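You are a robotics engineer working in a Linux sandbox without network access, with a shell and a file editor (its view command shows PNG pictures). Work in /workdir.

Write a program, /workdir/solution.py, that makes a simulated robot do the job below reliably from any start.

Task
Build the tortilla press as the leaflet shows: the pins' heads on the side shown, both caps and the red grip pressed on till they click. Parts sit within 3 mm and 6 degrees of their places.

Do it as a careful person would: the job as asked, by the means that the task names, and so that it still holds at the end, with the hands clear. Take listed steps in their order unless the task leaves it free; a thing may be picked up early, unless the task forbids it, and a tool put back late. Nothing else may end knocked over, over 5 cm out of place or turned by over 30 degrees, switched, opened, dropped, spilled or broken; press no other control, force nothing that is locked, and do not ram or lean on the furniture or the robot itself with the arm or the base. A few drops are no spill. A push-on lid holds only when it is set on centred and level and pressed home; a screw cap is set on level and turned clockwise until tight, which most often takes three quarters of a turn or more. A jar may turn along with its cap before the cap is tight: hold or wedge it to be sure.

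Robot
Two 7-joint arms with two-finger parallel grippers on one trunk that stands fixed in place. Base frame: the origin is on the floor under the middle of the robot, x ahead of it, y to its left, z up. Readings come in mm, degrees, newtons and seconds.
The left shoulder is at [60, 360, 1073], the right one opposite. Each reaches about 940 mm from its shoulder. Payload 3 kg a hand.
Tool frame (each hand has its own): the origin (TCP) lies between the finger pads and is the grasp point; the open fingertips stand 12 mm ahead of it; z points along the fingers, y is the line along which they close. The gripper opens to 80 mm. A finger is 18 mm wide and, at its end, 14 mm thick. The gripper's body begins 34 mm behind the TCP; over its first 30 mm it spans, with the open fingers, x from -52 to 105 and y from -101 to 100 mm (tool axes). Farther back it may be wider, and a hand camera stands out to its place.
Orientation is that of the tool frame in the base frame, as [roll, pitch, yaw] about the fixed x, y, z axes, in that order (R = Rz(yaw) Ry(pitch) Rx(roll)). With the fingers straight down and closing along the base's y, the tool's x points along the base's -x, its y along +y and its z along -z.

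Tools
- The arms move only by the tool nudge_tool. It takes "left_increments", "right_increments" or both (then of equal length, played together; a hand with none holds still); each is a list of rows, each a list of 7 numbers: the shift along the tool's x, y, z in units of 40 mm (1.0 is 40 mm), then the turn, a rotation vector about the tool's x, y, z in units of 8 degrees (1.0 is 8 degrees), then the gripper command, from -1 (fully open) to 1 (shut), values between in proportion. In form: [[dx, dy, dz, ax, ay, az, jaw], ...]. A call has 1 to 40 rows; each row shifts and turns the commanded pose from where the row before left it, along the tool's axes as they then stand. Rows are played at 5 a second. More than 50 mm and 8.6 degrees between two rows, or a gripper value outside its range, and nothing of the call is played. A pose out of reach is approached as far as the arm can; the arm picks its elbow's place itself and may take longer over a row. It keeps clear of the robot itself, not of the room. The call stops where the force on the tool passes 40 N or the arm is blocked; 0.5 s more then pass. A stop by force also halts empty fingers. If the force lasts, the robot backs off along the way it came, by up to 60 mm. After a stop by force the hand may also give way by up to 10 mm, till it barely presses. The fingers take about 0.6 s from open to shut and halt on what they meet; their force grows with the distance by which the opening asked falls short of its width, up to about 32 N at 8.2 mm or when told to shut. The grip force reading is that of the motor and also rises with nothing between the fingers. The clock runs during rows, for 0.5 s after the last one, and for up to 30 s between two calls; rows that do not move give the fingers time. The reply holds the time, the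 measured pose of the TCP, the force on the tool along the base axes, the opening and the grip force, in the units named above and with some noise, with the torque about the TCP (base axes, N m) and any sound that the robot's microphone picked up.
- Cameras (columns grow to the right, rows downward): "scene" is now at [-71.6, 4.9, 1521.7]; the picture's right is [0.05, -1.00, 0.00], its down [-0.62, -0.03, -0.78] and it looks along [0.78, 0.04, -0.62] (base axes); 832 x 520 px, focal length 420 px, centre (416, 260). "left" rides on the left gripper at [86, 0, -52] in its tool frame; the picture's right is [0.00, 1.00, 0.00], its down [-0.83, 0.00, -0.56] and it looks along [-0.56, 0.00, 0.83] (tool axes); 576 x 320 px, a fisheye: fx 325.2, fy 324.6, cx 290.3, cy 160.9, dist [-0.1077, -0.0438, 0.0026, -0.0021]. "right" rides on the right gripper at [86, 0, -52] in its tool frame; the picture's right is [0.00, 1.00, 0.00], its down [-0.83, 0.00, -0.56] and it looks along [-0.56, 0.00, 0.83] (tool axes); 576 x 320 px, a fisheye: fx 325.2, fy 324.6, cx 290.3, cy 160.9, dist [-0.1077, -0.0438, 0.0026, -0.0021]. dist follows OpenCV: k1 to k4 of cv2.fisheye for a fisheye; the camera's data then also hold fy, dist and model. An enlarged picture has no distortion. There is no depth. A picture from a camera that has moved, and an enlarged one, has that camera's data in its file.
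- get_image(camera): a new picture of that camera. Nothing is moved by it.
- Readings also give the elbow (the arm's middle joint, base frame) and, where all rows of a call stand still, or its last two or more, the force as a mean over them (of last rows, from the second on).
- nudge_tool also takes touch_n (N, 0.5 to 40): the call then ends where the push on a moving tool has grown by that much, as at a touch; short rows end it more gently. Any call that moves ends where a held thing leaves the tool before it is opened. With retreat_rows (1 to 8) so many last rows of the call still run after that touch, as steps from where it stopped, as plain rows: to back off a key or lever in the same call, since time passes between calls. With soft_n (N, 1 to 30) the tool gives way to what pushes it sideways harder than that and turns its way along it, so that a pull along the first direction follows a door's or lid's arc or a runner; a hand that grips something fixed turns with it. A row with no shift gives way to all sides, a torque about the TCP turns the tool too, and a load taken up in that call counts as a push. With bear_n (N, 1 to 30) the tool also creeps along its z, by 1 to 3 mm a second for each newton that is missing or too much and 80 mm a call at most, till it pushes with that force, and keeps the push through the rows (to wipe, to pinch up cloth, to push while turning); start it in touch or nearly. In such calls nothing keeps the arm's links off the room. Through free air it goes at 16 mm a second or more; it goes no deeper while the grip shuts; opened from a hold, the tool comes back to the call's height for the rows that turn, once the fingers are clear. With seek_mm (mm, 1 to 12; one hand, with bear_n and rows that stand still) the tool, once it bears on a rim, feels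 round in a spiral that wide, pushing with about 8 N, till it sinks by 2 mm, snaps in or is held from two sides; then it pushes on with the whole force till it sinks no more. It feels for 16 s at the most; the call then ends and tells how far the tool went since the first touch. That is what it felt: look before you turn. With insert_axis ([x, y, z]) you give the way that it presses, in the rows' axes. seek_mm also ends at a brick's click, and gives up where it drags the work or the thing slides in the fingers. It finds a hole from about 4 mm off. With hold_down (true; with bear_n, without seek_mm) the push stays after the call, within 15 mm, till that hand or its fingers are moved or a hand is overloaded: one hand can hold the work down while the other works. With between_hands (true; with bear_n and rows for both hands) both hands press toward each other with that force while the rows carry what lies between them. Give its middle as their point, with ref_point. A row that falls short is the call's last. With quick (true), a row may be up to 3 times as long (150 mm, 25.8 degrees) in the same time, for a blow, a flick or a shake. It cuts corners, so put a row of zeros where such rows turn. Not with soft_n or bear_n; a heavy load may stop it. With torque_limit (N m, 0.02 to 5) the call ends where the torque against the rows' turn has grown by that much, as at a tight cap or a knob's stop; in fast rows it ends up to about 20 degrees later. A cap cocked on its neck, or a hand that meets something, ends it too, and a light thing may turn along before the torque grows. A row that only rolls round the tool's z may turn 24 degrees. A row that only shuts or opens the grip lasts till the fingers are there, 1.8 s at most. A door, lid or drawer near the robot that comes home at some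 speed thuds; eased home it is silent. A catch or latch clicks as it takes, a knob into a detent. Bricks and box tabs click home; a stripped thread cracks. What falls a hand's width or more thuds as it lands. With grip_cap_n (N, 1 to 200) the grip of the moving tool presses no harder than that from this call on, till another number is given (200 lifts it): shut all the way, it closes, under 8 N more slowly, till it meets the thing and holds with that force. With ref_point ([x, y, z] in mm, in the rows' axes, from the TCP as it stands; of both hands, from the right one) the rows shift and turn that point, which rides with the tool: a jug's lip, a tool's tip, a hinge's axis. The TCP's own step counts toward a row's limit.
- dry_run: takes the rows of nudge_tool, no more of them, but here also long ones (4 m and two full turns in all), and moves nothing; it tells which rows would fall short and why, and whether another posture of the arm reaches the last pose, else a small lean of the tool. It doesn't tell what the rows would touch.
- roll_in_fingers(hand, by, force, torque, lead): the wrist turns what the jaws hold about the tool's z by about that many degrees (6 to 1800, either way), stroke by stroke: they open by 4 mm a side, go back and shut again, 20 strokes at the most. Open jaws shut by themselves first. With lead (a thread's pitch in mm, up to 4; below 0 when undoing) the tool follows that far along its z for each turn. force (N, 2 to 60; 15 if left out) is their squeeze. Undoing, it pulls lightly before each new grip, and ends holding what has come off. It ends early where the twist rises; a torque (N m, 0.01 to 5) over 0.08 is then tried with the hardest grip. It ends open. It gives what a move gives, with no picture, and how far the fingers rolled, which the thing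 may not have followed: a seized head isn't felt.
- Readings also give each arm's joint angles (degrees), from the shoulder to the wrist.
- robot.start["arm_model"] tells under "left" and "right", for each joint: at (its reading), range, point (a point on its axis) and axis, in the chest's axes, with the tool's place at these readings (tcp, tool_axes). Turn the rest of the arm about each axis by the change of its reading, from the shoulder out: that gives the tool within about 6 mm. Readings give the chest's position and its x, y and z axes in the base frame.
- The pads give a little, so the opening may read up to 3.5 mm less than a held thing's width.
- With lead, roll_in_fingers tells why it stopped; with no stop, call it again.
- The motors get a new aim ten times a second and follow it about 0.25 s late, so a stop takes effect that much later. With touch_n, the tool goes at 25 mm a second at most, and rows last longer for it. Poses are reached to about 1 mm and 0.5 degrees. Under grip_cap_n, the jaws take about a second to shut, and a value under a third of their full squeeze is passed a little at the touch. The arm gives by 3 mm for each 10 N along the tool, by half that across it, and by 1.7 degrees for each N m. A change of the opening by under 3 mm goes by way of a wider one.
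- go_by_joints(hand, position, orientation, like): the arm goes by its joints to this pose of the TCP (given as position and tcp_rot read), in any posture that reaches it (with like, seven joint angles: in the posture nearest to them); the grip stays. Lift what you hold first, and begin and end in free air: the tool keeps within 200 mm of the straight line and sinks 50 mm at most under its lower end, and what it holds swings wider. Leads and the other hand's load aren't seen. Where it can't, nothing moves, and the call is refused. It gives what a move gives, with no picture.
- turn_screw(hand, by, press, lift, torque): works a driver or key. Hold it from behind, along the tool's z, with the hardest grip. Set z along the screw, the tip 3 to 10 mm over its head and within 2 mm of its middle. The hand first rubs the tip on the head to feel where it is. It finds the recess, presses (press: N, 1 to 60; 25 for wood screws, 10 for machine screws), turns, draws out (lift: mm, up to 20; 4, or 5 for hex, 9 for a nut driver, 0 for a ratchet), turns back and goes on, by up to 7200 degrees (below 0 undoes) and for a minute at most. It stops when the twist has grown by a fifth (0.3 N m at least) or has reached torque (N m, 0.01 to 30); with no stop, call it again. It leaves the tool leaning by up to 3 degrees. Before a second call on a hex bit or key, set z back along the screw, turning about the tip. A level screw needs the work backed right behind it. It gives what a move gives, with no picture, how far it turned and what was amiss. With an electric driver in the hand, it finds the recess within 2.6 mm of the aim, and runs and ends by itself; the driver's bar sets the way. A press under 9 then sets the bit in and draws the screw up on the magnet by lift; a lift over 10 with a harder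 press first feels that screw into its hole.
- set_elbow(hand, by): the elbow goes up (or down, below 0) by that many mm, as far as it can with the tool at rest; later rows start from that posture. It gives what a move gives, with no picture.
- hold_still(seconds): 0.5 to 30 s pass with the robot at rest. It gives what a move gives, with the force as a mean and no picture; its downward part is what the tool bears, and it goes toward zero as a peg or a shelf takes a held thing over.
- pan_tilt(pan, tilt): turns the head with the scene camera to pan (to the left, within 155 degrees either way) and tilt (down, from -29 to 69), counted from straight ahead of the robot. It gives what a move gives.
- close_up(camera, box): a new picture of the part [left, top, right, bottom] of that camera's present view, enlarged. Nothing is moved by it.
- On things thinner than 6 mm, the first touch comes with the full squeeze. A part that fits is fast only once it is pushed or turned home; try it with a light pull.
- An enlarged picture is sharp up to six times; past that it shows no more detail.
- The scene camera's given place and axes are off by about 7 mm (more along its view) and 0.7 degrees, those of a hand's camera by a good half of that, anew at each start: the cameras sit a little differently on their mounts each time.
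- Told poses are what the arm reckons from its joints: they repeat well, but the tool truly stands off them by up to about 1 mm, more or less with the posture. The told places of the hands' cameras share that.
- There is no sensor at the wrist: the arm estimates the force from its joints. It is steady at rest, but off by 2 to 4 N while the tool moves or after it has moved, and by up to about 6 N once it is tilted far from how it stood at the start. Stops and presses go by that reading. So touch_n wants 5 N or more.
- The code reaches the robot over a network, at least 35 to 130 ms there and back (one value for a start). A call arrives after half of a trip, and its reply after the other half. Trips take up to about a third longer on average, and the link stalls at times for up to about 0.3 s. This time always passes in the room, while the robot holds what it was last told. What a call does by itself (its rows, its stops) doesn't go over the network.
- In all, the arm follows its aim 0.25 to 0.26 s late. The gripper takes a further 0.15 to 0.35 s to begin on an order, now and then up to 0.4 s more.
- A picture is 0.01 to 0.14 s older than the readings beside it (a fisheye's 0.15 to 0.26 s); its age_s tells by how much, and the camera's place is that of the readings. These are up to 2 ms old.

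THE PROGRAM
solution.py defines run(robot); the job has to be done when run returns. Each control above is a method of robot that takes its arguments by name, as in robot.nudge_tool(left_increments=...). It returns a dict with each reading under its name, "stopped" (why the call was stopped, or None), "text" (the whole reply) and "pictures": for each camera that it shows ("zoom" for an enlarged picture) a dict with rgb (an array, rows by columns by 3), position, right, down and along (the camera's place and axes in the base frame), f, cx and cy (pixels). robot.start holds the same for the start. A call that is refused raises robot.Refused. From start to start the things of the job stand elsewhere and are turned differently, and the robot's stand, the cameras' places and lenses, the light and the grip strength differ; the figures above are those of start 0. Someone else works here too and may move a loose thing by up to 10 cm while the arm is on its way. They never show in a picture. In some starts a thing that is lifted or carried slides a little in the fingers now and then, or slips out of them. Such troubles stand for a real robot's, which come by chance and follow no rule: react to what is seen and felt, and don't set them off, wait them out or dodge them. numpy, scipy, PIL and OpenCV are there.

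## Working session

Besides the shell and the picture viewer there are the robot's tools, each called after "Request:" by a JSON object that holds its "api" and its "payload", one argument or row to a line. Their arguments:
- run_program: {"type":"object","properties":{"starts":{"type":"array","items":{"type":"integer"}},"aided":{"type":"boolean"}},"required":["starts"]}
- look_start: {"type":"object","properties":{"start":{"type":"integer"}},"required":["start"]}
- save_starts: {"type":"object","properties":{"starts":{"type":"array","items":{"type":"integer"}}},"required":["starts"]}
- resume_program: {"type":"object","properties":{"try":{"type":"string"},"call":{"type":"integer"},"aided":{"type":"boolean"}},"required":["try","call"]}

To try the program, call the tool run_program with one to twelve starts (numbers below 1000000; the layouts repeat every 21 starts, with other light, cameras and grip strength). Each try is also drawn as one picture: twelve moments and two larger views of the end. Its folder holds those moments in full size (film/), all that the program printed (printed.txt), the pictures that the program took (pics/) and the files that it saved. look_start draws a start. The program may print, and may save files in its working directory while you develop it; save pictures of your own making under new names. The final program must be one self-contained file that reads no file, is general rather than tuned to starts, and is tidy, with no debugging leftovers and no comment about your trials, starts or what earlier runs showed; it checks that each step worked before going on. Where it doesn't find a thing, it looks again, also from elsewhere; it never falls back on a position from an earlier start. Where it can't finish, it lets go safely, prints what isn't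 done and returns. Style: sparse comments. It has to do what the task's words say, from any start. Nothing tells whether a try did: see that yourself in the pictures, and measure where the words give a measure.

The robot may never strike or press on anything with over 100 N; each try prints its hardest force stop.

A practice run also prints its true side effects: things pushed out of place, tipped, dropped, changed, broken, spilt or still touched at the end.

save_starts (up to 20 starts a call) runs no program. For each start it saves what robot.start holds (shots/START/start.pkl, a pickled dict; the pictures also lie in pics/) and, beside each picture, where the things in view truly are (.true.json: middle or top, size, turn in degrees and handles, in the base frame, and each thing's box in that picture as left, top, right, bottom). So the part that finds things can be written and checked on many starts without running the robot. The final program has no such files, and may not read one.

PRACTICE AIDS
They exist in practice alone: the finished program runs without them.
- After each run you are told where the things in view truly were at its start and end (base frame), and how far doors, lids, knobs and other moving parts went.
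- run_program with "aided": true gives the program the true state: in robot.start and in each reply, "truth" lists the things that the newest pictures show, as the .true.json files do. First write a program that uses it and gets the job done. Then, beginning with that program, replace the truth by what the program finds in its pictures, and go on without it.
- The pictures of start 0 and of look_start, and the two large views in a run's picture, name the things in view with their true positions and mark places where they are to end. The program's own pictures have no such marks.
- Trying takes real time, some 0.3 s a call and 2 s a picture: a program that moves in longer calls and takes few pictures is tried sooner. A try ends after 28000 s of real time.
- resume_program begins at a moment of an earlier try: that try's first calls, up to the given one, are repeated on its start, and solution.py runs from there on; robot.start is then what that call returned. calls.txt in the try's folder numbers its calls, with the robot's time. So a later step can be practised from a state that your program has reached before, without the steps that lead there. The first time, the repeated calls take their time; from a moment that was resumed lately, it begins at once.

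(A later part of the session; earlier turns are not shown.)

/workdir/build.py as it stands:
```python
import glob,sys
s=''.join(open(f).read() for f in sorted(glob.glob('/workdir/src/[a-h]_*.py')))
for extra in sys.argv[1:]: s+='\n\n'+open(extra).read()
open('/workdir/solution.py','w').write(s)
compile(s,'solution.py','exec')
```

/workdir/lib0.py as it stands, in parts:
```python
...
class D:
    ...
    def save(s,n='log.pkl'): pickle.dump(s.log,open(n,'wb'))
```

Request:
{"api": "resume_program", "payload": {
  "try": "062_start195",
  "call": 36
}}

```text
start 195: the program ran to its end; ended at 86 s after 13 calls; force stops 0; side effects: none; picture: runs/069_start195/film.png
truly, at the start (base frame, mm): press base middle [750.0, -76.0, 970.0], turned 172.0 degrees; top plate middle [652.0, 139.0, 940.0], turned -176.0 degrees; pressure block middle [588.0, 372.0, 930.0], turned -147.0 degrees; press lever middle [709.0, -210.0, 926.0], turned 180.0 degrees; pivot pin middle [778.0, -322.0, 930.0], turned 123.0 degrees; pivot pin middle [825.0, -292.0, 930.0], turned 123.0 degrees; lever grip middle [626.0, -275.0, 929.0], turned -171.0 degrees; pin cap middle [637.0, -330.0, 924.0], turned 17.0 degrees; pin cap middle [639.0, -389.0, 924.0], turned -29.0 degrees; tortilla press leaflet middle [879.0, 260.0, 1048.0], turned -90.0 degrees
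truly, at the end (base frame, mm): press base middle [639.0, -89.0, 970.0], turned -180.0 degrees; top plate middle [652.0, 139.0, 940.0], turned -176.0 degrees; pressure block middle [588.0, 372.0, 930.0], turned -147.0 degrees; press lever middle [709.0, -210.0, 926.0], turned 180.0 degrees; pivot pin middle [778.0, -322.0, 930.0], turned 123.0 degrees; pivot pin middle [825.0, -292.0, 930.0], turned 123.0 degrees; lever grip middle [626.0, -275.0, 929.0], turned -171.0 degrees; pin cap middle [637.0, -330.0, 924.0], turned 17.0 degrees; pin cap middle [639.0, -389.0, 924.0], turned -29.0 degrees
truly, parts that move: wrap drawer slides from 0 (shut) to 357 (open) mm: 0 at the start, 0 to 0 on the way, 0 at the end
[1 64s]    hold_still
[2 66s]   nudge 3  r [534.7 -93.9 998. ] F[-1.3 -4.  -1.9] w77.2 
[3 67s]   nudge 7 {'touch_n': 6} r [534.4 -93.5 998.3] F[-0.8 -1.1 -4.3] w77.5 stopped in row 3 (right hand): the force on the tool changed by as muc
[4 69s]   nudge 7  r [533.  -93.2 998.5] F[-4.4 -3.3 -0.6] w77.4 
[5 70s]   nudge 6 {'touch_n': 6} r [533.8 -93.2 998.9] F[ 1.7 -0.2  0.5] w77.9 stopped in row 2 (right hand): the force on the tool changed by as muc
[6 72s]   nudge 7  r [535.3 -94.1 996.8] F[ 2.4  0.6 -1. ] w77.9 
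[7 74s]   nudge 7 {'touch_n': 6} r [ 535.   -94.1 1011.7] F[ 1.5  1.5 -1.3] w77.9 
[8 76s]   nudge 8  r [ 535.5  -95.3 1058.6] F[ 0.7 -0.1 -1.6] w77.9 
[8 76s] locate base
[9 83s] inspect right base 25 0.7
[10 83s]   match base 0.76 [0.8 5.  0.4] [ 0.1 -0.2  0.4]
[12 83s]    -> [640.7 -88.1 916.3] -179.7
```

View /workdir/runs/062_start186/film.png

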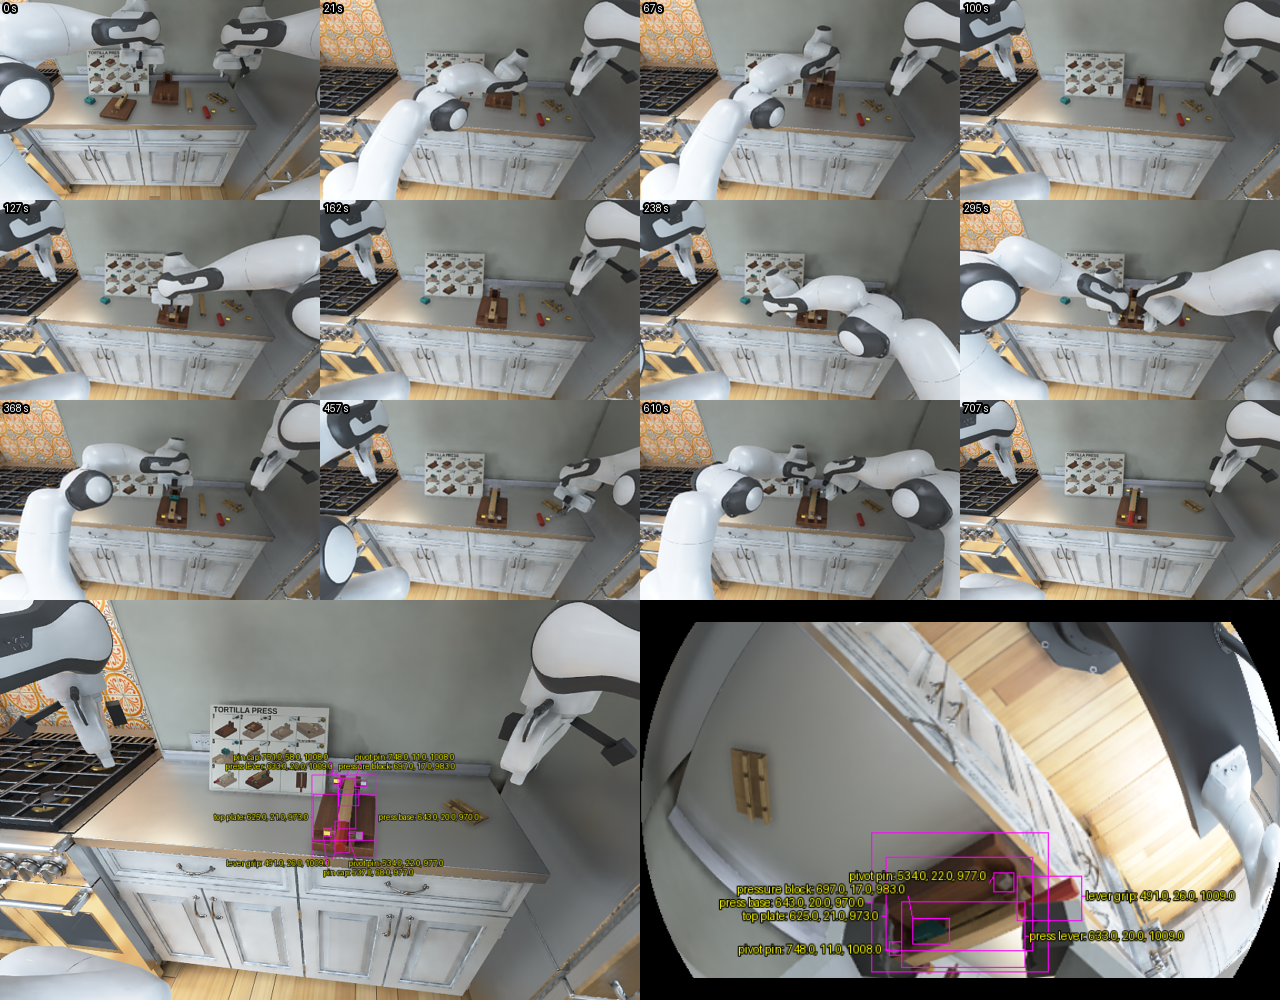

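```bash
cd /workdir; python3 build.py; ls hook.py 2>&1; grep -cE "DEV|pickle|open\(|traceback" solution.py; awk 'length>120' solution.py | wc -l; cp solution.py sol_clean_070.py; rm -rf src_v15; cp -r src src_v15; diff sol_clean_062.py solution.py
```

```text
ls: cannot access 'hook.py': No such file or directory
0
0
1773a1774,1783
>     def release_base(self, arm):
>         """Opens and lifts the hand. A pad that has caught on a post is rubbed free, or the base would come along."""
>         self.body.set_jaws(arm, min(80, arm.opening + 12))
>         start = arm.pose
>         for way in (X * 6, Y * 4) * 3:
>             if not self.body.feel(arm, backed(start, 14), 6, 3.5):
>                 break
>             self.body.play({arm: [start @ frame(way * k) for k in (0, 1, 1, -1, -1, 0)]}, 1)
>         self.body.go(arm, self.plan.within_reach(arm, backed(start, 60)), 10)
> 
1801c1811
<             self.let_go(arm)
---
>             self.release_base(arm)
```

Request:
{"api": "run_program", "payload": {
  "starts": [196,197,198,199,200,201,202,203,204,205,206,216]
}}

```text
start 196: the program ran to its end; ended at 647 s after 323 calls; force stops 0; side effects: none; picture: runs/070_start196/film.png
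truly, at the start (base frame, mm): press base middle [796.0, 15.0, 970.0], turned -1.0 degrees; top plate middle [657.0, 247.0, 940.0], turned 104.0 degrees; pressure block middle [595.0, 437.0, 930.0], turned -129.0 degrees; press lever middle [791.0, -124.0, 926.0], turned -174.0 degrees; pivot pin middle [783.0, -258.0, 930.0], turned 78.0 degrees; pivot pin middle [838.0, -269.0, 930.0], turned 78.0 degrees; lever grip middle [582.0, -146.0, 929.0], turned 180.0 degrees; pin cap middle [657.0, -294.0, 924.0], turned 26.0 degrees; pin cap middle [561.0, -354.0, 924.0], turned 10.0 degrees; pin rest middle [807.0, -277.0, 923.0], turned -102.0 degrees; tortilla press leaflet middle [879.0, 360.0, 1048.0], turned -90.0 degrees
truly, at the end (base frame, mm): press base middle [650.0, 63.0, 970.0], turned -2.0 degrees; top plate middle [632.0, 63.0, 973.0], turned -2.0 degrees; pressure block middle [704.0, 61.0, 983.0], turned -2.0 degrees; press lever middle [640.0, 64.0, 1009.0], turned -1.0 degrees; pivot pin middle [755.0, 56.0, 1008.0], turned -2.0 degrees; pivot pin middle [540.0, 62.0, 977.0], turned -2.0 degrees; lever grip middle [498.0, 68.0, 1009.0], turned -65.0 degrees; pin cap middle [757.0, 103.0, 1008.0], turned -2.0 degrees; pin cap middle [542.0, 109.0, 977.0], turned -2.0 degrees
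truly, parts that move: wrap drawer slides from 0 (shut) to 357 (open) mm: 0 at the start, 0 to 0 on the way, 0 at the end; baking tool drawer slides from 0 (shut) to 357 (open) mm: 0 at the start, 0 to 0 on the way, 0 at the end
Setback: the cap is not where it was.
The press is built.

start 197: the program ran to its end; ended at 711 s after 346 calls; force stops 0; side effects: none; picture: runs/070_start197/film.png
truly, at the start (base frame, mm): press base middle [766.0, 23.0, 970.0], turned 171.0 degrees; top plate middle [696.0, 296.0, 940.0], turned -99.0 degrees; pressure block middle [624.0, 499.0, 930.0], turned -60.0 degrees; press lever middle [759.0, -110.0, 926.0], turned 180.0 degrees; pivot pin middle [751.0, -293.0, 930.0], turned 58.0 degrees; pivot pin middle [798.0, -322.0, 930.0], turned 58.0 degrees; lever grip middle [784.0, -199.0, 929.0], turned 171.0 degrees; pin cap middle [608.0, -186.0, 924.0], turned 5.0 degrees; pin cap middle [675.0, -217.0, 924.0], turned -21.0 degrees; tortilla press leaflet middle [917.0, 387.0, 1048.0], turned -88.0 degrees; pin rest middle [767.0, -319.0, 923.0], turned -122.0 degrees
truly, at the end (base frame, mm): press base middle [692.0, 92.0, 970.0], turned 5.0 degrees; top plate middle [675.0, 90.0, 973.0], turned 5.0 degrees; pressure block middle [746.0, 96.0, 983.0], turned -175.0 degrees; press lever middle [682.0, 91.0, 1009.0], turned 8.0 degrees; pivot pin middle [798.0, 98.0, 1008.0], turned 5.0 degrees; pivot pin middle [584.0, 79.0, 977.0], turned 5.0 degrees; lever grip middle [540.0, 80.0, 1009.0], turned 62.0 degrees; pin cap middle [794.0, 144.0, 1008.0], turned 5.0 degrees; pin cap middle [580.0, 126.0, 977.0], turned 5.0 degrees
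truly, parts that move: wrap drawer slides from 0 (shut) to 357 (open) mm: 0 at the start, 0 to 0 on the way, 0 at the end; baking tool drawer slides from 0 (shut) to 357 (open) mm: 0 at the start, 0 to 0 on the way, 0 at the end
The press is built.

start 198: the program ran to its end; ended at 1331 s after 709 calls; force stops 1, the hardest at 40 N; side effects: none; picture: runs/070_start198/film.png
truly, at the start (base frame, mm): press base middle [781.0, 39.0, 970.0], turned -175.0 degrees; top plate middle [641.0, 262.0, 940.0], turned 178.0 degrees; pressure block middle [600.0, 415.0, 930.0], turned 62.0 degrees; press lever middle [736.0, -105.0, 926.0], turned 175.0 degrees; pivot pin middle [733.0, -290.0, 930.0], turned 69.0 degrees; pivot pin middle [785.0, -310.0, 930.0], turned 69.0 degrees; lever grip middle [725.0, -195.0, 929.0], turned 156.0 degrees; pin cap middle [619.0, -220.0, 924.0], turned -1.0 degrees; pin cap middle [570.0, -316.0, 924.0], turned -30.0 degrees; pin rest middle [754.0, -312.0, 923.0], turned -111.0 degrees; tortilla press leaflet middle [877.0, 364.0, 1048.0], turned -90.0 degrees; wrap drawer middle [685.0, -124.0, 756.0], slid to 0.0 (shut 0.0, open 357.0)
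truly, at the end (base frame, mm): press base middle [644.0, 59.0, 970.0], turned 4.0 degrees; top plate middle [626.0, 57.0, 973.0], turned 4.0 degrees; pressure block middle [697.0, 63.0, 983.0], turned -176.0 degrees; press lever middle [633.0, 58.0, 1009.0], turned 7.0 degrees; pivot pin middle [749.0, 64.0, 1008.0], turned 5.0 degrees; pivot pin middle [535.0, 47.0, 977.0], turned -176.0 degrees; lever grip middle [492.0, 47.0, 1009.0], turned 69.0 degrees; pin cap middle [532.0, 94.0, 977.0], turned 4.0 degrees; pin cap middle [745.0, 110.0, 1008.0], turned 4.0 degrees
truly, parts that move: wrap drawer slides from 0 (shut) to 357 (open) mm: 0 at the start, 0 to 0 on the way, 0 at the end; baking tool drawer slides from 0 (shut) to 357 (open) mm: 0 at the start, 0 to 0 on the way, 0 at the end
Setback: the base met something.
Setback: the head of the pin is out of reach.
Setback: the fingers met something on their way to the pin.
Setback: the cap is not where it was.
The press is built.

start 199: the program ran to its end; ended at 576 s after 304 calls; force stops 0; side effects: none; picture: runs/070_start199/film.png
truly, at the start (base frame, mm): press base middle [760.0, 13.0, 970.0], turned -1.0 degrees; top plate middle [642.0, 262.0, 940.0], turned 12.0 degrees; pressure block middle [595.0, 560.0, 930.0], turned 10.0 degrees; press lever middle [738.0, -133.0, 926.0], turned 179.0 degrees; pivot pin middle [734.0, -286.0, 930.0], turned 52.0 degrees; pivot pin middle [779.0, -320.0, 930.0], turned 52.0 degrees; lever grip middle [586.0, -199.0, 929.0], turned -167.0 degrees; pin cap middle [622.0, -255.0, 924.0], turned -34.0 degrees; pin cap middle [561.0, -321.0, 924.0], turned 13.0 degrees; pin rest middle [748.0, -314.0, 923.0], turned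 -128.0 degrees; tortilla press leaflet middle [879.0, 360.0, 1048.0], turned -90.0 degrees
truly, at the end (base frame, mm): press base middle [648.0, 53.0, 970.0], turned -3.0 degrees; top plate middle [631.0, 55.0, 973.0], turned -3.0 degrees; pressure block middle [702.0, 50.0, 983.0], turned 177.0 degrees; press lever middle [637.0, 55.0, 1009.0], turned -3.0 degrees; pivot pin middle [753.0, 45.0, 1008.0], turned -3.0 degrees; pivot pin middle [539.0, 55.0, 977.0], turned -3.0 degrees; lever grip middle [495.0, 61.0, 1009.0], turned -54.0 degrees; pin cap middle [755.0, 92.0, 1008.0], turned -3.0 degrees; pin cap middle [541.0, 102.0, 977.0], turned -3.0 degrees
truly, parts that move: wrap drawer slides from 0 (shut) to 357 (open) mm: 0 at the start, 0 to 0 on the way, 0 at the end; baking tool drawer slides from 0 (shut) to 357 (open) mm: 0 at the start, 0 to 0 on the way, 0 at the end
The press is built.

start 200: the program ran to its end; ended at 777 s after 360 calls; force stops 0; side effects: none; picture: runs/070_start200/film.png
truly, at the start (base frame, mm): press base middle [698.0, 74.0, 970.0], turned 170.0 degrees; top plate middle [657.0, 394.0, 940.0], turned 76.0 degrees; pressure block middle [676.0, 585.0, 930.0], turned -136.0 degrees; press lever middle [709.0, -60.0, 926.0], turned -180.0 degrees; pivot pin middle [835.0, -153.0, 930.0], turned 116.0 degrees; pivot pin middle [885.0, -128.0, 930.0], turned 116.0 degrees; lever grip middle [706.0, -154.0, 929.0], turned -153.0 degrees; pin cap middle [754.0, -223.0, 924.0], turned 19.0 degrees; pin cap middle [657.0, -281.0, 924.0], turned 33.0 degrees; tortilla press leaflet middle [878.0, 433.0, 1048.0], turned -91.0 degrees
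truly, at the end (base frame, mm): press base middle [646.0, 127.0, 970.0], turned 1.0 degrees; top plate middle [628.0, 127.0, 973.0], turned 0.0 degrees; pressure block middle [700.0, 126.0, 983.0], turned -1.0 degrees; press lever middle [635.0, 127.0, 1009.0], turned 0.0 degrees; pivot pin middle [751.0, 126.0, 1008.0], turned 1.0 degrees; pivot pin middle [537.0, 123.0, 977.0], turned 0.0 degrees; lever grip middle [493.0, 125.0, 1009.0], turned 76.0 degrees; pin cap middle [537.0, 169.0, 977.0], turned 0.0 degrees; pin cap middle [751.0, 172.0, 1008.0], turned 0.0 degrees
truly, parts that move: wrap drawer slides from 0 (shut) to 357 (open) mm: 0 at the start, 0 to 0 on the way, 0 at the end; baking tool drawer slides from 0 (shut) to 357 (open) mm: 0 at the start, 0 to 0 on the way, 0 at the end
The press is built.

start 201: the program ran to its end; ended at 757 s after 380 calls; force stops 0; side effects: none; picture: runs/070_start201/film.png
truly, at the start (base frame, mm): press base middle [756.0, 135.0, 970.0], turned -7.0 degrees; top plate middle [650.0, 454.0, 940.0], turned -98.0 degrees; pressure block middle [614.0, 660.0, 930.0], turned 48.0 degrees; press lever middle [740.0, -16.0, 926.0], turned 172.0 degrees; pivot pin middle [855.0, -113.0, 930.0], turned 80.0 degrees; pivot pin middle [910.0, -123.0, 930.0], turned 80.0 degrees; lever grip middle [645.0, -93.0, 929.0], turned -165.0 degrees; pin cap middle [724.0, -218.0, 924.0], turned 32.0 degrees; pin cap middle [679.0, -285.0, 924.0], turned -20.0 degrees; pin rest middle [881.0, -132.0, 923.0], turned -100.0 degrees; tortilla press leaflet middle [876.0, 466.0, 1048.0], turned -88.0 degrees
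truly, at the end (base frame, mm): press base middle [652.0, 166.0, 970.0], turned -4.0 degrees; top plate middle [634.0, 167.0, 973.0], turned -4.0 degrees; pressure block middle [706.0, 163.0, 983.0], turned -4.0 degrees; press lever middle [642.0, 168.0, 1009.0], turned 0.0 degrees; pivot pin middle [542.0, 169.0, 977.0], turned -4.0 degrees; pivot pin middle [757.0, 156.0, 1008.0], turned -4.0 degrees; lever grip middle [500.0, 177.0, 1009.0], turned -77.0 degrees; pin cap middle [545.0, 216.0, 977.0], turned -4.0 degrees; pin cap middle [760.0, 203.0, 1008.0], turned -4.0 degrees; fridge door middle [351.0, -719.0, 1262.0], turned to 0.0 degrees (shut 0.0, open 112.0)
truly, parts that move: fridge door turns from 0 (shut) to 112 (open) degrees: 0 at the start, 0 to 0 on the way, 0 at the end; wrap drawer slides from 0 (shut) to 357 (open) mm: 0 at the start, 0 to 0 on the way, 0 at the end; baking tool drawer slides from 0 (shut) to 357 (open) mm: 0 at the start, 0 to 0 on the way, 0 at the end
Setback: the grip is not where it was.
The press is built.

start 202: the program ran to its end; ended at 1017 s after 554 calls; force stops 0; side effects: none; picture: runs/070_start202/film.png
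truly, at the start (base frame, mm): press base middle [822.0, -21.0, 970.0], turned -6.0 degrees; top plate middle [765.0, 238.0, 940.0], turned -96.0 degrees; pressure block middle [740.0, 471.0, 930.0], turned -12.0 degrees; press lever middle [798.0, -172.0, 926.0], turned 177.0 degrees; pivot pin middle [783.0, -331.0, 930.0], turned 104.0 degrees; pivot pin middle [837.0, -318.0, 930.0], turned 104.0 degrees; lever grip middle [690.0, -240.0, 929.0], turned -166.0 degrees; pin cap middle [647.0, -298.0, 924.0], turned -22.0 degrees; pin cap middle [691.0, -409.0, 924.0], turned 10.0 degrees; pin rest middle [813.0, -338.0, 923.0], turned -76.0 degrees
truly, at the end (base frame, mm): press base middle [742.0, 5.0, 970.0], turned -5.0 degrees; top plate middle [725.0, 6.0, 973.0], turned -5.0 degrees; pressure block middle [796.0, 0.0, 983.0], turned -5.0 degrees; press lever middle [731.0, 7.0, 1009.0], turned -2.0 degrees; pivot pin middle [847.0, -7.0, 1008.0], turned -5.0 degrees; pivot pin middle [633.0, 10.0, 977.0], turned -5.0 degrees; lever grip middle [589.0, 19.0, 1009.0], turned 39.0 degrees; pin cap middle [851.0, 39.0, 1008.0], turned -5.0 degrees; pin cap middle [637.0, 57.0, 977.0], turned -5.0 degrees
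truly, parts that move: wrap drawer slides from 0 (shut) to 357 (open) mm: 0 at the start, 0 to 0 on the way, 0 at the end; baking tool drawer slides from 0 (shut) to 357 (open) mm: 0 at the start, 0 to 0 on the way, 0 at the end
Setback: the right hand did not get to its place (stopped in row 15 (right hand): the held thing left the tool; the commanded pose is now the measured one).
Setback: the low cap does not go in.
Setback: the right hand did not get to its place (stopped in row 13 (right hand): the held thing left the tool; the commanded pose is now the measured one).
Setback: the right hand did not get to its place (stopped in row 14 (right hand): the held thing left the tool; the commanded pose is now the measured one).
The press is built.

start 203: the program ran to its end; ended at 643 s after 328 calls; force stops 0; side effects: none; picture: runs/070_start203/film.png
truly, at the start (base frame, mm): press base middle [775.0, 21.0, 970.0], turned 178.0 degrees; top plate middle [605.0, 257.0, 940.0], turned 99.0 degrees; pressure block middle [669.0, 452.0, 930.0], turned -158.0 degrees; press lever middle [797.0, -135.0, 926.0], turned 179.0 degrees; pivot pin middle [745.0, -284.0, 930.0], turned 52.0 degrees; pivot pin middle [789.0, -318.0, 930.0], turned 52.0 degrees; lever grip middle [572.0, -123.0, 929.0], turned -179.0 degrees; pin cap middle [637.0, -165.0, 924.0], turned 14.0 degrees; pin cap middle [631.0, -339.0, 924.0], turned 37.0 degrees; pin rest middle [758.0, -312.0, 923.0], turned -128.0 degrees; tortilla press leaflet middle [880.0, 374.0, 1048.0], turned -91.0 degrees
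truly, at the end (base frame, mm): press base middle [646.0, 58.0, 970.0], turned 0.0 degrees; top plate middle [629.0, 58.0, 973.0], turned -1.0 degrees; pressure block middle [700.0, 57.0, 983.0], turned -1.0 degrees; press lever middle [635.0, 59.0, 1009.0], turned 1.0 degrees; pivot pin middle [751.0, 54.0, 1008.0], turned 0.0 degrees; pivot pin middle [537.0, 56.0, 977.0], turned 0.0 degrees; lever grip middle [493.0, 59.0, 1009.0], turned 64.0 degrees; pin cap middle [537.0, 102.0, 977.0], turned 0.0 degrees; pin cap middle [752.0, 101.0, 1008.0], turned -1.0 degrees
truly, parts that move: wrap drawer slides from 0 (shut) to 357 (open) mm: 0 at the start, 0 to 0 on the way, 0 at the end; baking tool drawer slides from 0 (shut) to 357 (open) mm: 0 at the start, 0 to 0 on the way, 0 at the end
Setback: the plate is not where it was.
The press is built.

start 204: the program ran to its end; ended at 607 s after 310 calls; force stops 0; side effects: none; picture: runs/070_start204/film.png
truly, at the start (base frame, mm): press base middle [755.0, 22.0, 970.0], turned 5.0 degrees; top plate middle [644.0, 267.0, 940.0], turned -69.0 degrees; pressure block middle [664.0, 503.0, 930.0], turned -172.0 degrees; press lever middle [759.0, -127.0, 926.0], turned 179.0 degrees; pivot pin middle [720.0, -308.0, 930.0], turned 102.0 degrees; pivot pin middle [774.0, -296.0, 930.0], turned 102.0 degrees; lever grip middle [617.0, -197.0, 929.0], turned 165.0 degrees; pin cap middle [621.0, -260.0, 924.0], turned -35.0 degrees; pin cap middle [573.0, -279.0, 924.0], turned -6.0 degrees; pin rest middle [750.0, -315.0, 923.0], turned -78.0 degrees; tortilla press leaflet middle [885.0, 365.0, 1048.0], turned -89.0 degrees
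truly, at the end (base frame, mm): press base middle [649.0, 62.0, 970.0], turned -2.0 degrees; top plate middle [631.0, 63.0, 973.0], turned -2.0 degrees; pressure block middle [702.0, 60.0, 983.0], turned 178.0 degrees; press lever middle [639.0, 63.0, 1009.0], turned -3.0 degrees; pivot pin middle [754.0, 55.0, 1008.0], turned -2.0 degrees; pivot pin middle [539.0, 62.0, 977.0], turned -2.0 degrees; lever grip middle [497.0, 67.0, 1009.0], turned -77.0 degrees; pin cap middle [541.0, 108.0, 977.0], turned -2.0 degrees; pin cap middle [756.0, 102.0, 1008.0], turned -2.0 degrees
truly, parts that move: wrap drawer slides from 0 (shut) to 357 (open) mm: 0 at the start, 0 to 0 on the way, 0 at the end; baking tool drawer slides from 0 (shut) to 357 (open) mm: 0 at the start, 0 to 0 on the way, 0 at the end
The press is built.

start 205: the program ran to its end; ended at 1809 s after 481 calls; force stops 0; side effects: none; picture: runs/070_start205/film.png
truly, at the start (base frame, mm): press base middle [841.0, -30.0, 970.0], turned 2.0 degrees; top plate middle [615.0, 301.0, 940.0], turned -50.0 degrees; pressure block middle [554.0, 102.0, 930.0], turned -108.0 degrees; press lever middle [769.0, -169.0, 926.0], turned 178.0 degrees; pivot pin middle [790.0, -332.0, 930.0], turned 92.0 degrees; pivot pin middle [846.0, -331.0, 930.0], turned 92.0 degrees; lever grip middle [708.0, -234.0, 929.0], turned -167.0 degrees; pin cap middle [585.0, -290.0, 924.0], turned -28.0 degrees; pin cap middle [635.0, -344.0, 924.0], turned 16.0 degrees; tortilla press leaflet middle [870.0, 326.0, 1048.0], turned -92.0 degrees; pin rest middle [818.0, -345.0, 923.0], turned -88.0 degrees
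truly, at the end (base frame, mm): press base middle [650.0, -29.0, 970.0], turned 0.0 degrees; top plate middle [632.0, -28.0, 973.0], turned 0.0 degrees; pressure block middle [704.0, -29.0, 983.0], turned 180.0 degrees; press lever middle [639.0, -28.0, 1009.0], turned 0.0 degrees; pivot pin middle [755.0, -37.0, 1008.0], turned 0.0 degrees; pivot pin middle [541.0, -33.0, 977.0], turned -180.0 degrees; lever grip middle [708.0, -234.0, 929.0], turned -167.0 degrees; pin cap middle [965.0, 25.0, 924.0], turned 55.0 degrees; pin cap middle [541.0, 14.0, 977.0], turned 0.0 degrees
truly, parts that move: wrap drawer slides from 0 (shut) to 357 (open) mm: 0 at the start, 0 to 0 on the way, 0 at the end; baking tool drawer slides from 0 (shut) to 357 (open) mm: 0 at the start, 0 to 0 on the way, 0 at the end
Setback: the right hand did not get to its place (stopped in row 9 (right hand): the held thing left the tool; the commanded pose is now the measured one).
Setback: the cap is not where it was.
Setback: the right hand did not get to its place (stopped in row 13 (right hand): the held thing left the tool; the commanded pose is now the measured one).
Setback: the right hand did not get to its place (stopped in row 9 (right hand): the held thing left the tool; the commanded pose is now the measured one).
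Setback: the left hand did not get to its place (stopped in row 28 (left hand): the held thing left the tool; the commanded pose is now the measured one).
Setback: the cap is out of reach.
Setback: the cap is out of reach.
Setback: the cap is not where it was.
Setback: the cap is not where it was.
Setback: the cap is out of reach.
Setback: the cap is not where it was.
Setback: the cap is out of reach.
Not in place: high cap, grip.

start 206: the program ran to its end; ended at 563 s after 279 calls; force stops 0; side effects: none; picture: runs/070_start206/film.png
truly, at the start (base frame, mm): press base middle [811.0, 135.0, 970.0], turned -2.0 degrees; top plate middle [616.0, 406.0, 940.0], turned -79.0 degrees; pressure block middle [708.0, 676.0, 930.0], turned -100.0 degrees; press lever middle [775.0, -26.0, 926.0], turned 176.0 degrees; pivot pin middle [803.0, -201.0, 930.0], turned 94.0 degrees; pivot pin middle [859.0, -197.0, 930.0], turned 94.0 degrees; lever grip middle [738.0, -112.0, 929.0], turned 166.0 degrees; pin cap middle [589.0, -54.0, 924.0], turned -25.0 degrees; pin cap middle [606.0, -107.0, 924.0], turned 18.0 degrees; tortilla press leaflet middle [873.0, 486.0, 1048.0], turned -94.0 degrees; pin rest middle [832.0, -212.0, 923.0], turned -86.0 degrees
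truly, at the end (base frame, mm): press base middle [654.0, 164.0, 970.0], turned -1.0 degrees; top plate middle [637.0, 165.0, 973.0], turned -1.0 degrees; pressure block middle [708.0, 163.0, 983.0], turned 179.0 degrees; press lever middle [644.0, 164.0, 1009.0], turned 0.0 degrees; pivot pin middle [760.0, 159.0, 1008.0], turned -1.0 degrees; pivot pin middle [545.0, 162.0, 977.0], turned -1.0 degrees; lever grip middle [502.0, 166.0, 1009.0], turned 48.0 degrees; pin cap middle [546.0, 209.0, 977.0], turned -1.0 degrees; pin cap middle [761.0, 206.0, 1008.0], turned -1.0 degrees; fridge door middle [351.0, -719.0, 1262.0], turned to 0.0 degrees (shut 0.0, open 112.0)
truly, parts that move: fridge door turns from 0 (shut) to 112 (open) degrees: 0 at the start, 0 to 0 on the way, 0 at the end; wrap drawer slides from 0 (shut) to 357 (open) mm: 0 at the start, 0 to 0 on the way, 0 at the end; baking tool drawer slides from 0 (shut) to 357 (open) mm: 0 at the start, 0 to 0 on the way, 0 at the end
The press is built.

start 216: the program ran to its end; ended at 701 s after 368 calls; force stops 0; side effects: none; picture: runs/070_start216/film.png
truly, at the start (base frame, mm): press base middle [750.0, -76.0, 970.0], turned 172.0 degrees; top plate middle [652.0, 139.0, 940.0], turned -176.0 degrees; pressure block middle [588.0, 373.0, 930.0], turned -147.0 degrees; press lever middle [709.0, -210.0, 926.0], turned -180.0 degrees; pivot pin middle [778.0, -322.0, 930.0], turned 123.0 degrees; pivot pin middle [825.0, -292.0, 930.0], turned 123.0 degrees; lever grip middle [626.0, -275.0, 929.0], turned -171.0 degrees; pin cap middle [637.0, -330.0, 924.0], turned 17.0 degrees; pin cap middle [639.0, -389.0, 924.0], turned -29.0 degrees; pin rest middle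 [809.0, -318.0, 923.0], turned -57.0 degrees; tortilla press leaflet middle [879.0, 260.0, 1048.0], turned -90.0 degrees
truly, at the end (base frame, mm): press base middle [641.0, 5.0, 970.0], turned 3.0 degrees; top plate middle [623.0, 4.0, 973.0], turned 3.0 degrees; pressure block middle [694.0, 8.0, 983.0], turned 3.0 degrees; press lever middle [631.0, 6.0, 1009.0], turned 5.0 degrees; pivot pin middle [746.0, 7.0, 1008.0], turned 3.0 degrees; pivot pin middle [532.0, -4.0, 977.0], turned 3.0 degrees; lever grip middle [489.0, -1.0, 1009.0], turned -4.0 degrees; pin cap middle [744.0, 54.0, 1008.0], turned 3.0 degrees; pin cap middle [530.0, 43.0, 977.0], turned 3.0 degrees
truly, parts that move: wrap drawer slides from 0 (shut) to 357 (open) mm: 0 at the start, 0 to 0 on the way, 0 at the end; baking tool drawer slides from 0 (shut) to 357 (open) mm: 0 at the start, 0 to 0 on the way, 0 at the end
The press is built.
```

```bash
cd /workdir && cmp solution.py sol_clean_070.py && echo same && python -m py_compile solution.py && echo compiles && wc -l solution.py && grep -n "open(\|truth\|pickle\|import " solution.py | head -20; ls runs | tail -14; tail -15 runs/070_start205/printed.txt; echo ---; tail -15 runs/070_start198/printed.txt
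```

```text
same
compiles
2227 solution.py
2:import contextlib
3:import itertools
5:import cv2
6:import numpy as np
7:from numpy.linalg import inv, norm
8:from scipy.spatial.transform import Rotation
068_start195
069_start195
070_start196
070_start197
070_start198
070_start199
070_start200
070_start201
070_start202
070_start203
070_start204
070_start205
070_start206
070_start216
Setback: the right hand did not get to its place (stopped in row 9 (right hand): the held thing left the tool; the commanded pose is now the measured one).
Setback: the cap is not where it was.
Setback: the right hand did not get to its place (stopped in row 13 (right hand): the held thing left the tool; the commanded pose is now the measured one).
Setback: the right hand did not get to its place (stopped in row 9 (right hand): the held thing left the tool; the commanded pose is now the measured one).
Setback: the left hand did not get to its place (stopped in row 28 (left hand): the held thing left the tool; the commanded pose is now the measured one).
Setback: the cap is out of reach.
Setback: the cap is out of reach.
Setback: the cap is not where it was.
Setback: the cap is not where it was.
Setback: the cap is out of reach.
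Setback: the cap is not where it was.
Setback: the cap is out of reach.
Not in place: high cap, grip.
---
Setback: the base met something.
Setback: the head of the pin is out of reach.
Setback: the fingers met something on their way to the pin.
Setback: the cap is not where it was.
The press is built.
```

View /workdir/runs/070_start205/film.png

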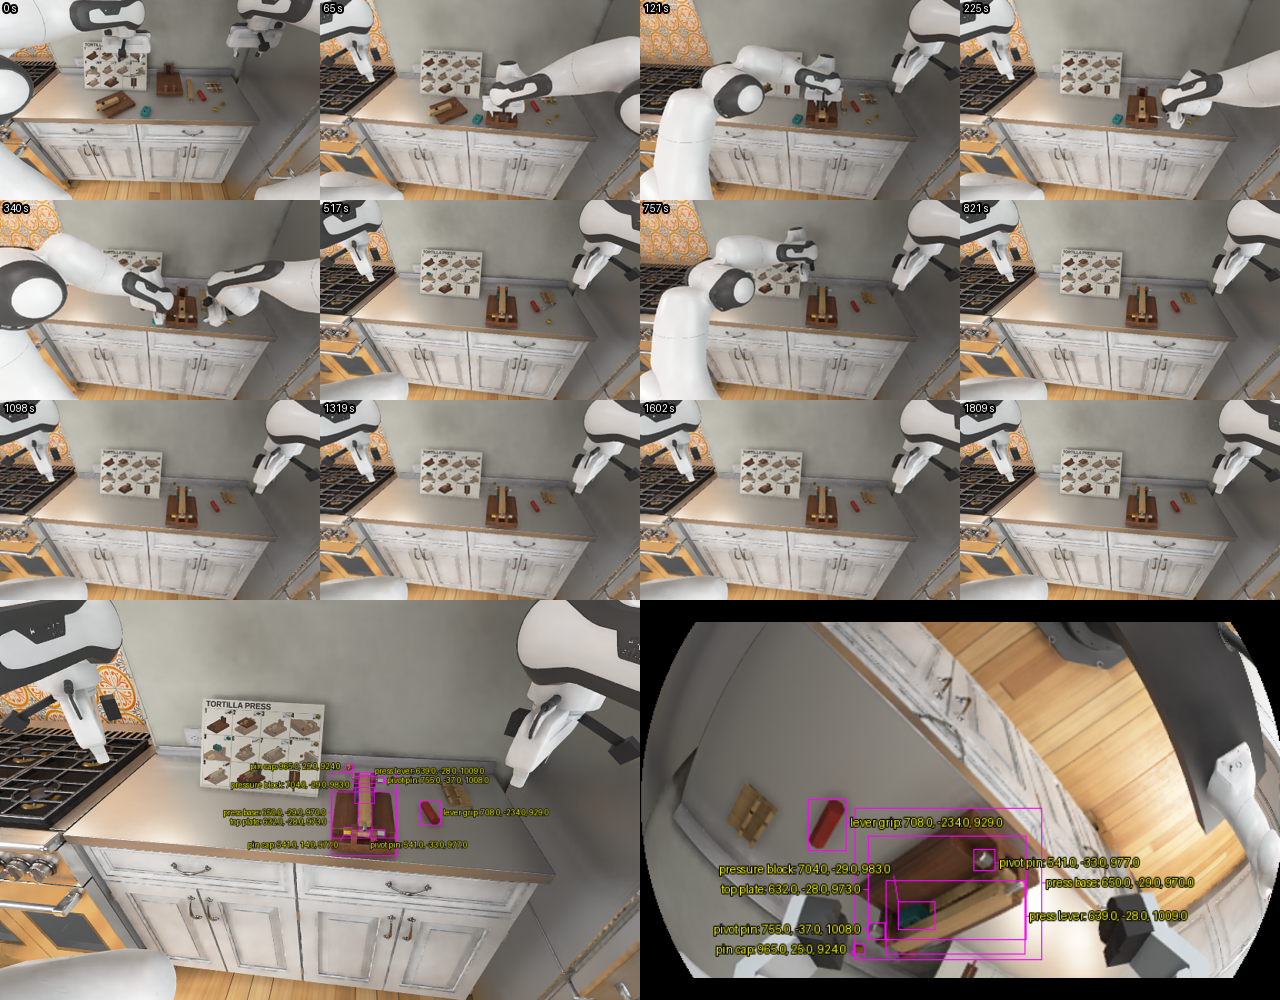

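View /workdir/runs/070_start198/film.png

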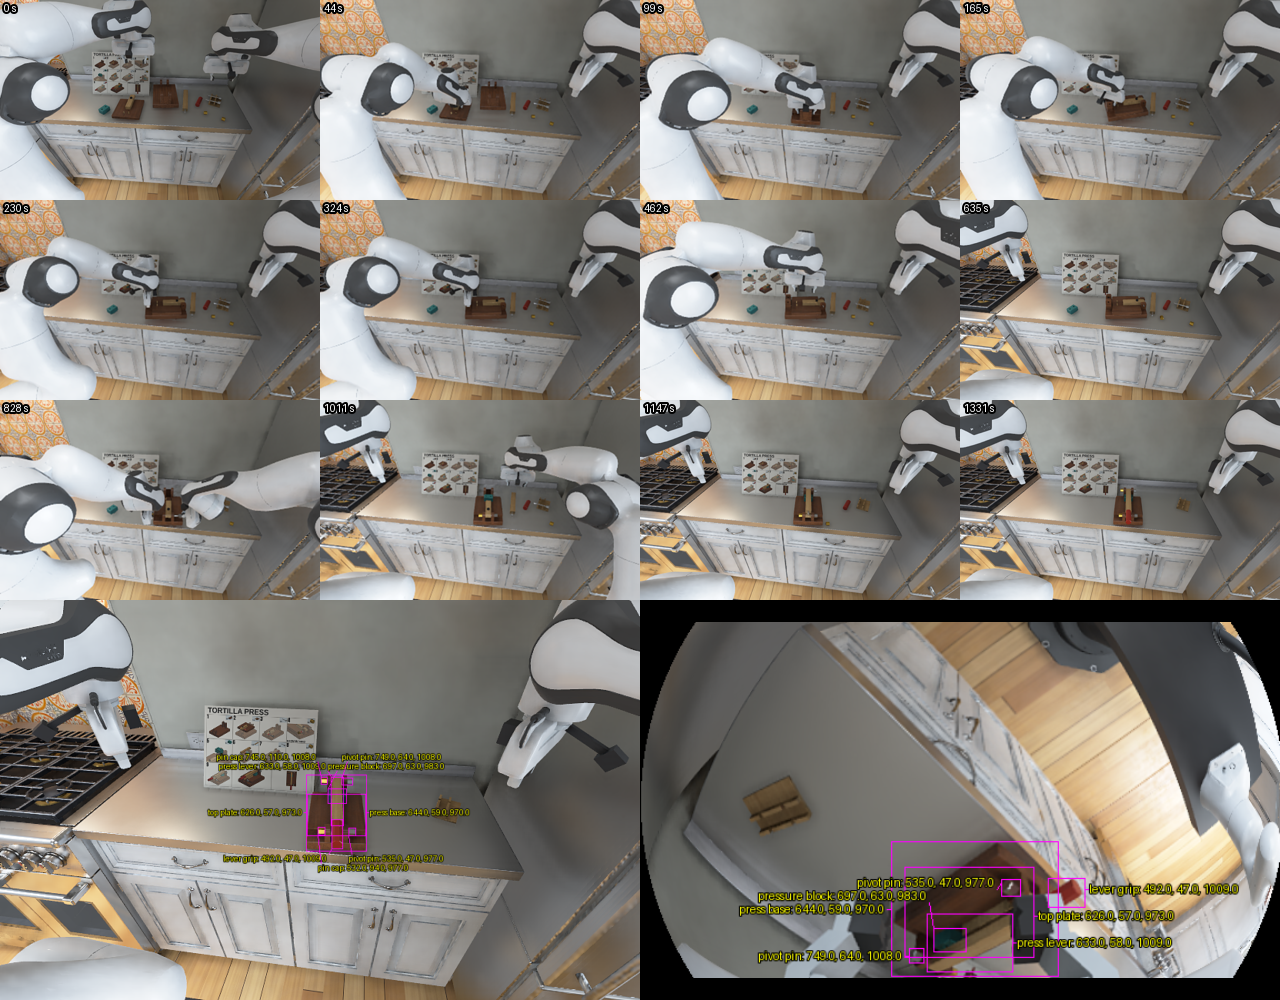

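```bash
cd /workdir && sed -n 1,70p chk.py; ls runs/070_start196; for d in runs/070_start*; do echo "== $d"; cat $d/printed.txt | cut -c1-150; done
```

```text
import re,sys,numpy as np
NOM={'plate':[(-17.8,0,973)],'block':[(53.8,0,983)],'lever':[(-10.8,0,1009)],'grip':[(-152.3,0,1009)],'pin':[(-109.2,-2.7,977),(105.2,-2.7,1008)],'cap':[(-109.2,43.6,977),(105.2,43.6,1008)]}
for line in open(sys.argv[1]):
    name,rest=line.split(':',1)
    it=[(m[0].split()[-1],np.array(eval(m[1])),float(m[2])) for m in re.findall(r'([a-z ]+) middle (\[.*?\]), turned (-?[\d.]+)',rest)]
    b=next(i for i in it if i[0]=='base')
    def errs(a,items):
        c,s=np.cos(np.radians(a)),np.sin(np.radians(a)); out=[]
        for k,p,y in items:
            if k in NOM:
                d=p-b[1]; q=np.array([c*d[0]+s*d[1],-s*d[0]+c*d[1],p[2]])
                out.append((k,min(np.linalg.norm(q-n) for n in NOM[k]),(y-a+90)%180-90))
        return out
    a=min(b[2]+np.linspace(-.5,.5,21),key=lambda a:sum(e[1]**2 for e in errs(a,[i for i in it if i[0] in('pin','cap')])))
    E=errs(a,it)
    print(name,len(E),' '.join(f'{k} {e:.1f}'+(f'/{y:.0f}°' if k in('plate','block') else '') for k,e,y in E),'| max %.1f'%max(e for _,e,_ in E))
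calls.txt
film
film.png
pics
printed.txt
solution.py
== runs/070_start196
Setback: the cap is not where it was.
The press is built.
== runs/070_start197
The press is built.
== runs/070_start198
Setback: the base met something.
Setback: the head of the pin is out of reach.
Setback: the fingers met something on their way to the pin.
Setback: the cap is not where it was.
The press is built.
== runs/070_start199
The press is built.
== runs/070_start200
The press is built.
== runs/070_start201
Setback: the grip is not where it was.
The press is built.
== runs/070_start202
Setback: the right hand did not get to its place (stopped in row 15 (right hand): the held thing left the tool; the commanded pose is now the measured
Setback: the low cap does not go in.
Setback: the right hand did not get to its place (stopped in row 13 (right hand): the held thing left the tool; the commanded pose is now the measured
Setback: the right hand did not get to its place (stopped in row 14 (right hand): the held thing left the tool; the commanded pose is now the measured
The press is built.
== runs/070_start203
Setback: the plate is not where it was.
The press is built.
== runs/070_start204
The press is built.
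== runs/070_start205
Setback: the right hand did not get to its place (stopped in row 9 (right hand): the held thing left the tool; the commanded pose is now the measured 
Setback: the cap is not where it was.
Setback: the right hand did not get to its place (stopped in row 13 (right hand): the held thing left the tool; the commanded pose is now the measured
Setback: the right hand did not get to its place (stopped in row 9 (right hand): the held thing left the tool; the commanded pose is now the measured 
Setback: the left hand did not get to its place (stopped in row 28 (left hand): the held thing left the tool; the commanded pose is now the measured o
Setback: the cap is out of reach.
Setback: the cap is out of reach.
Setback: the cap is not where it was.
Setback: the cap is not where it was.
Setback: the cap is out of reach.
Setback: the cap is not where it was.
Setback: the cap is out of reach.
Not in place: high cap, grip.
== runs/070_start206
The press is built.
== runs/070_start216
The press is built.
```

```bash
cd /workdir && ls runs/070_start196/film | head -20; ls -t *.txt | head -5; python - <<'E'
from PIL import Image
import glob
ds=[d for d in sorted(glob.glob('runs/070_start*')) if not d.endswith('205')]
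for k in range(0,len(ds),4):
    M=Image.new('RGB',(1800,1080))
    for i,d in enumerate(ds[k:k+4]):
        im=Image.open(d+'/film.png').crop((120,690,620,930)).resize((900,432),Image.LANCZOS)
        M.paste(im,((i%2)*900,(i//2)*440))
    M.crop((0,0,1800,880)).save(f'/tmp/end070_{k//4}.png'); print(k//4,ds[k:k+4])
E
```

```text
00_0s.png
01_30s.png
02_64s.png
03_98s.png
04_127s.png
05_162s.png
06_216s.png
07_285s.png
08_361s.png
09_450s.png
10_529s.png
11_647s.png
t061.txt
t165.txt
t059.txt
o2.txt
o1.txt
0 ['runs/070_start196', 'runs/070_start197', 'runs/070_start198', 'runs/070_start199']
1 ['runs/070_start200', 'runs/070_start201', 'runs/070_start202', 'runs/070_start203']
2 ['runs/070_start204', 'runs/070_start206', 'runs/070_start216']
```

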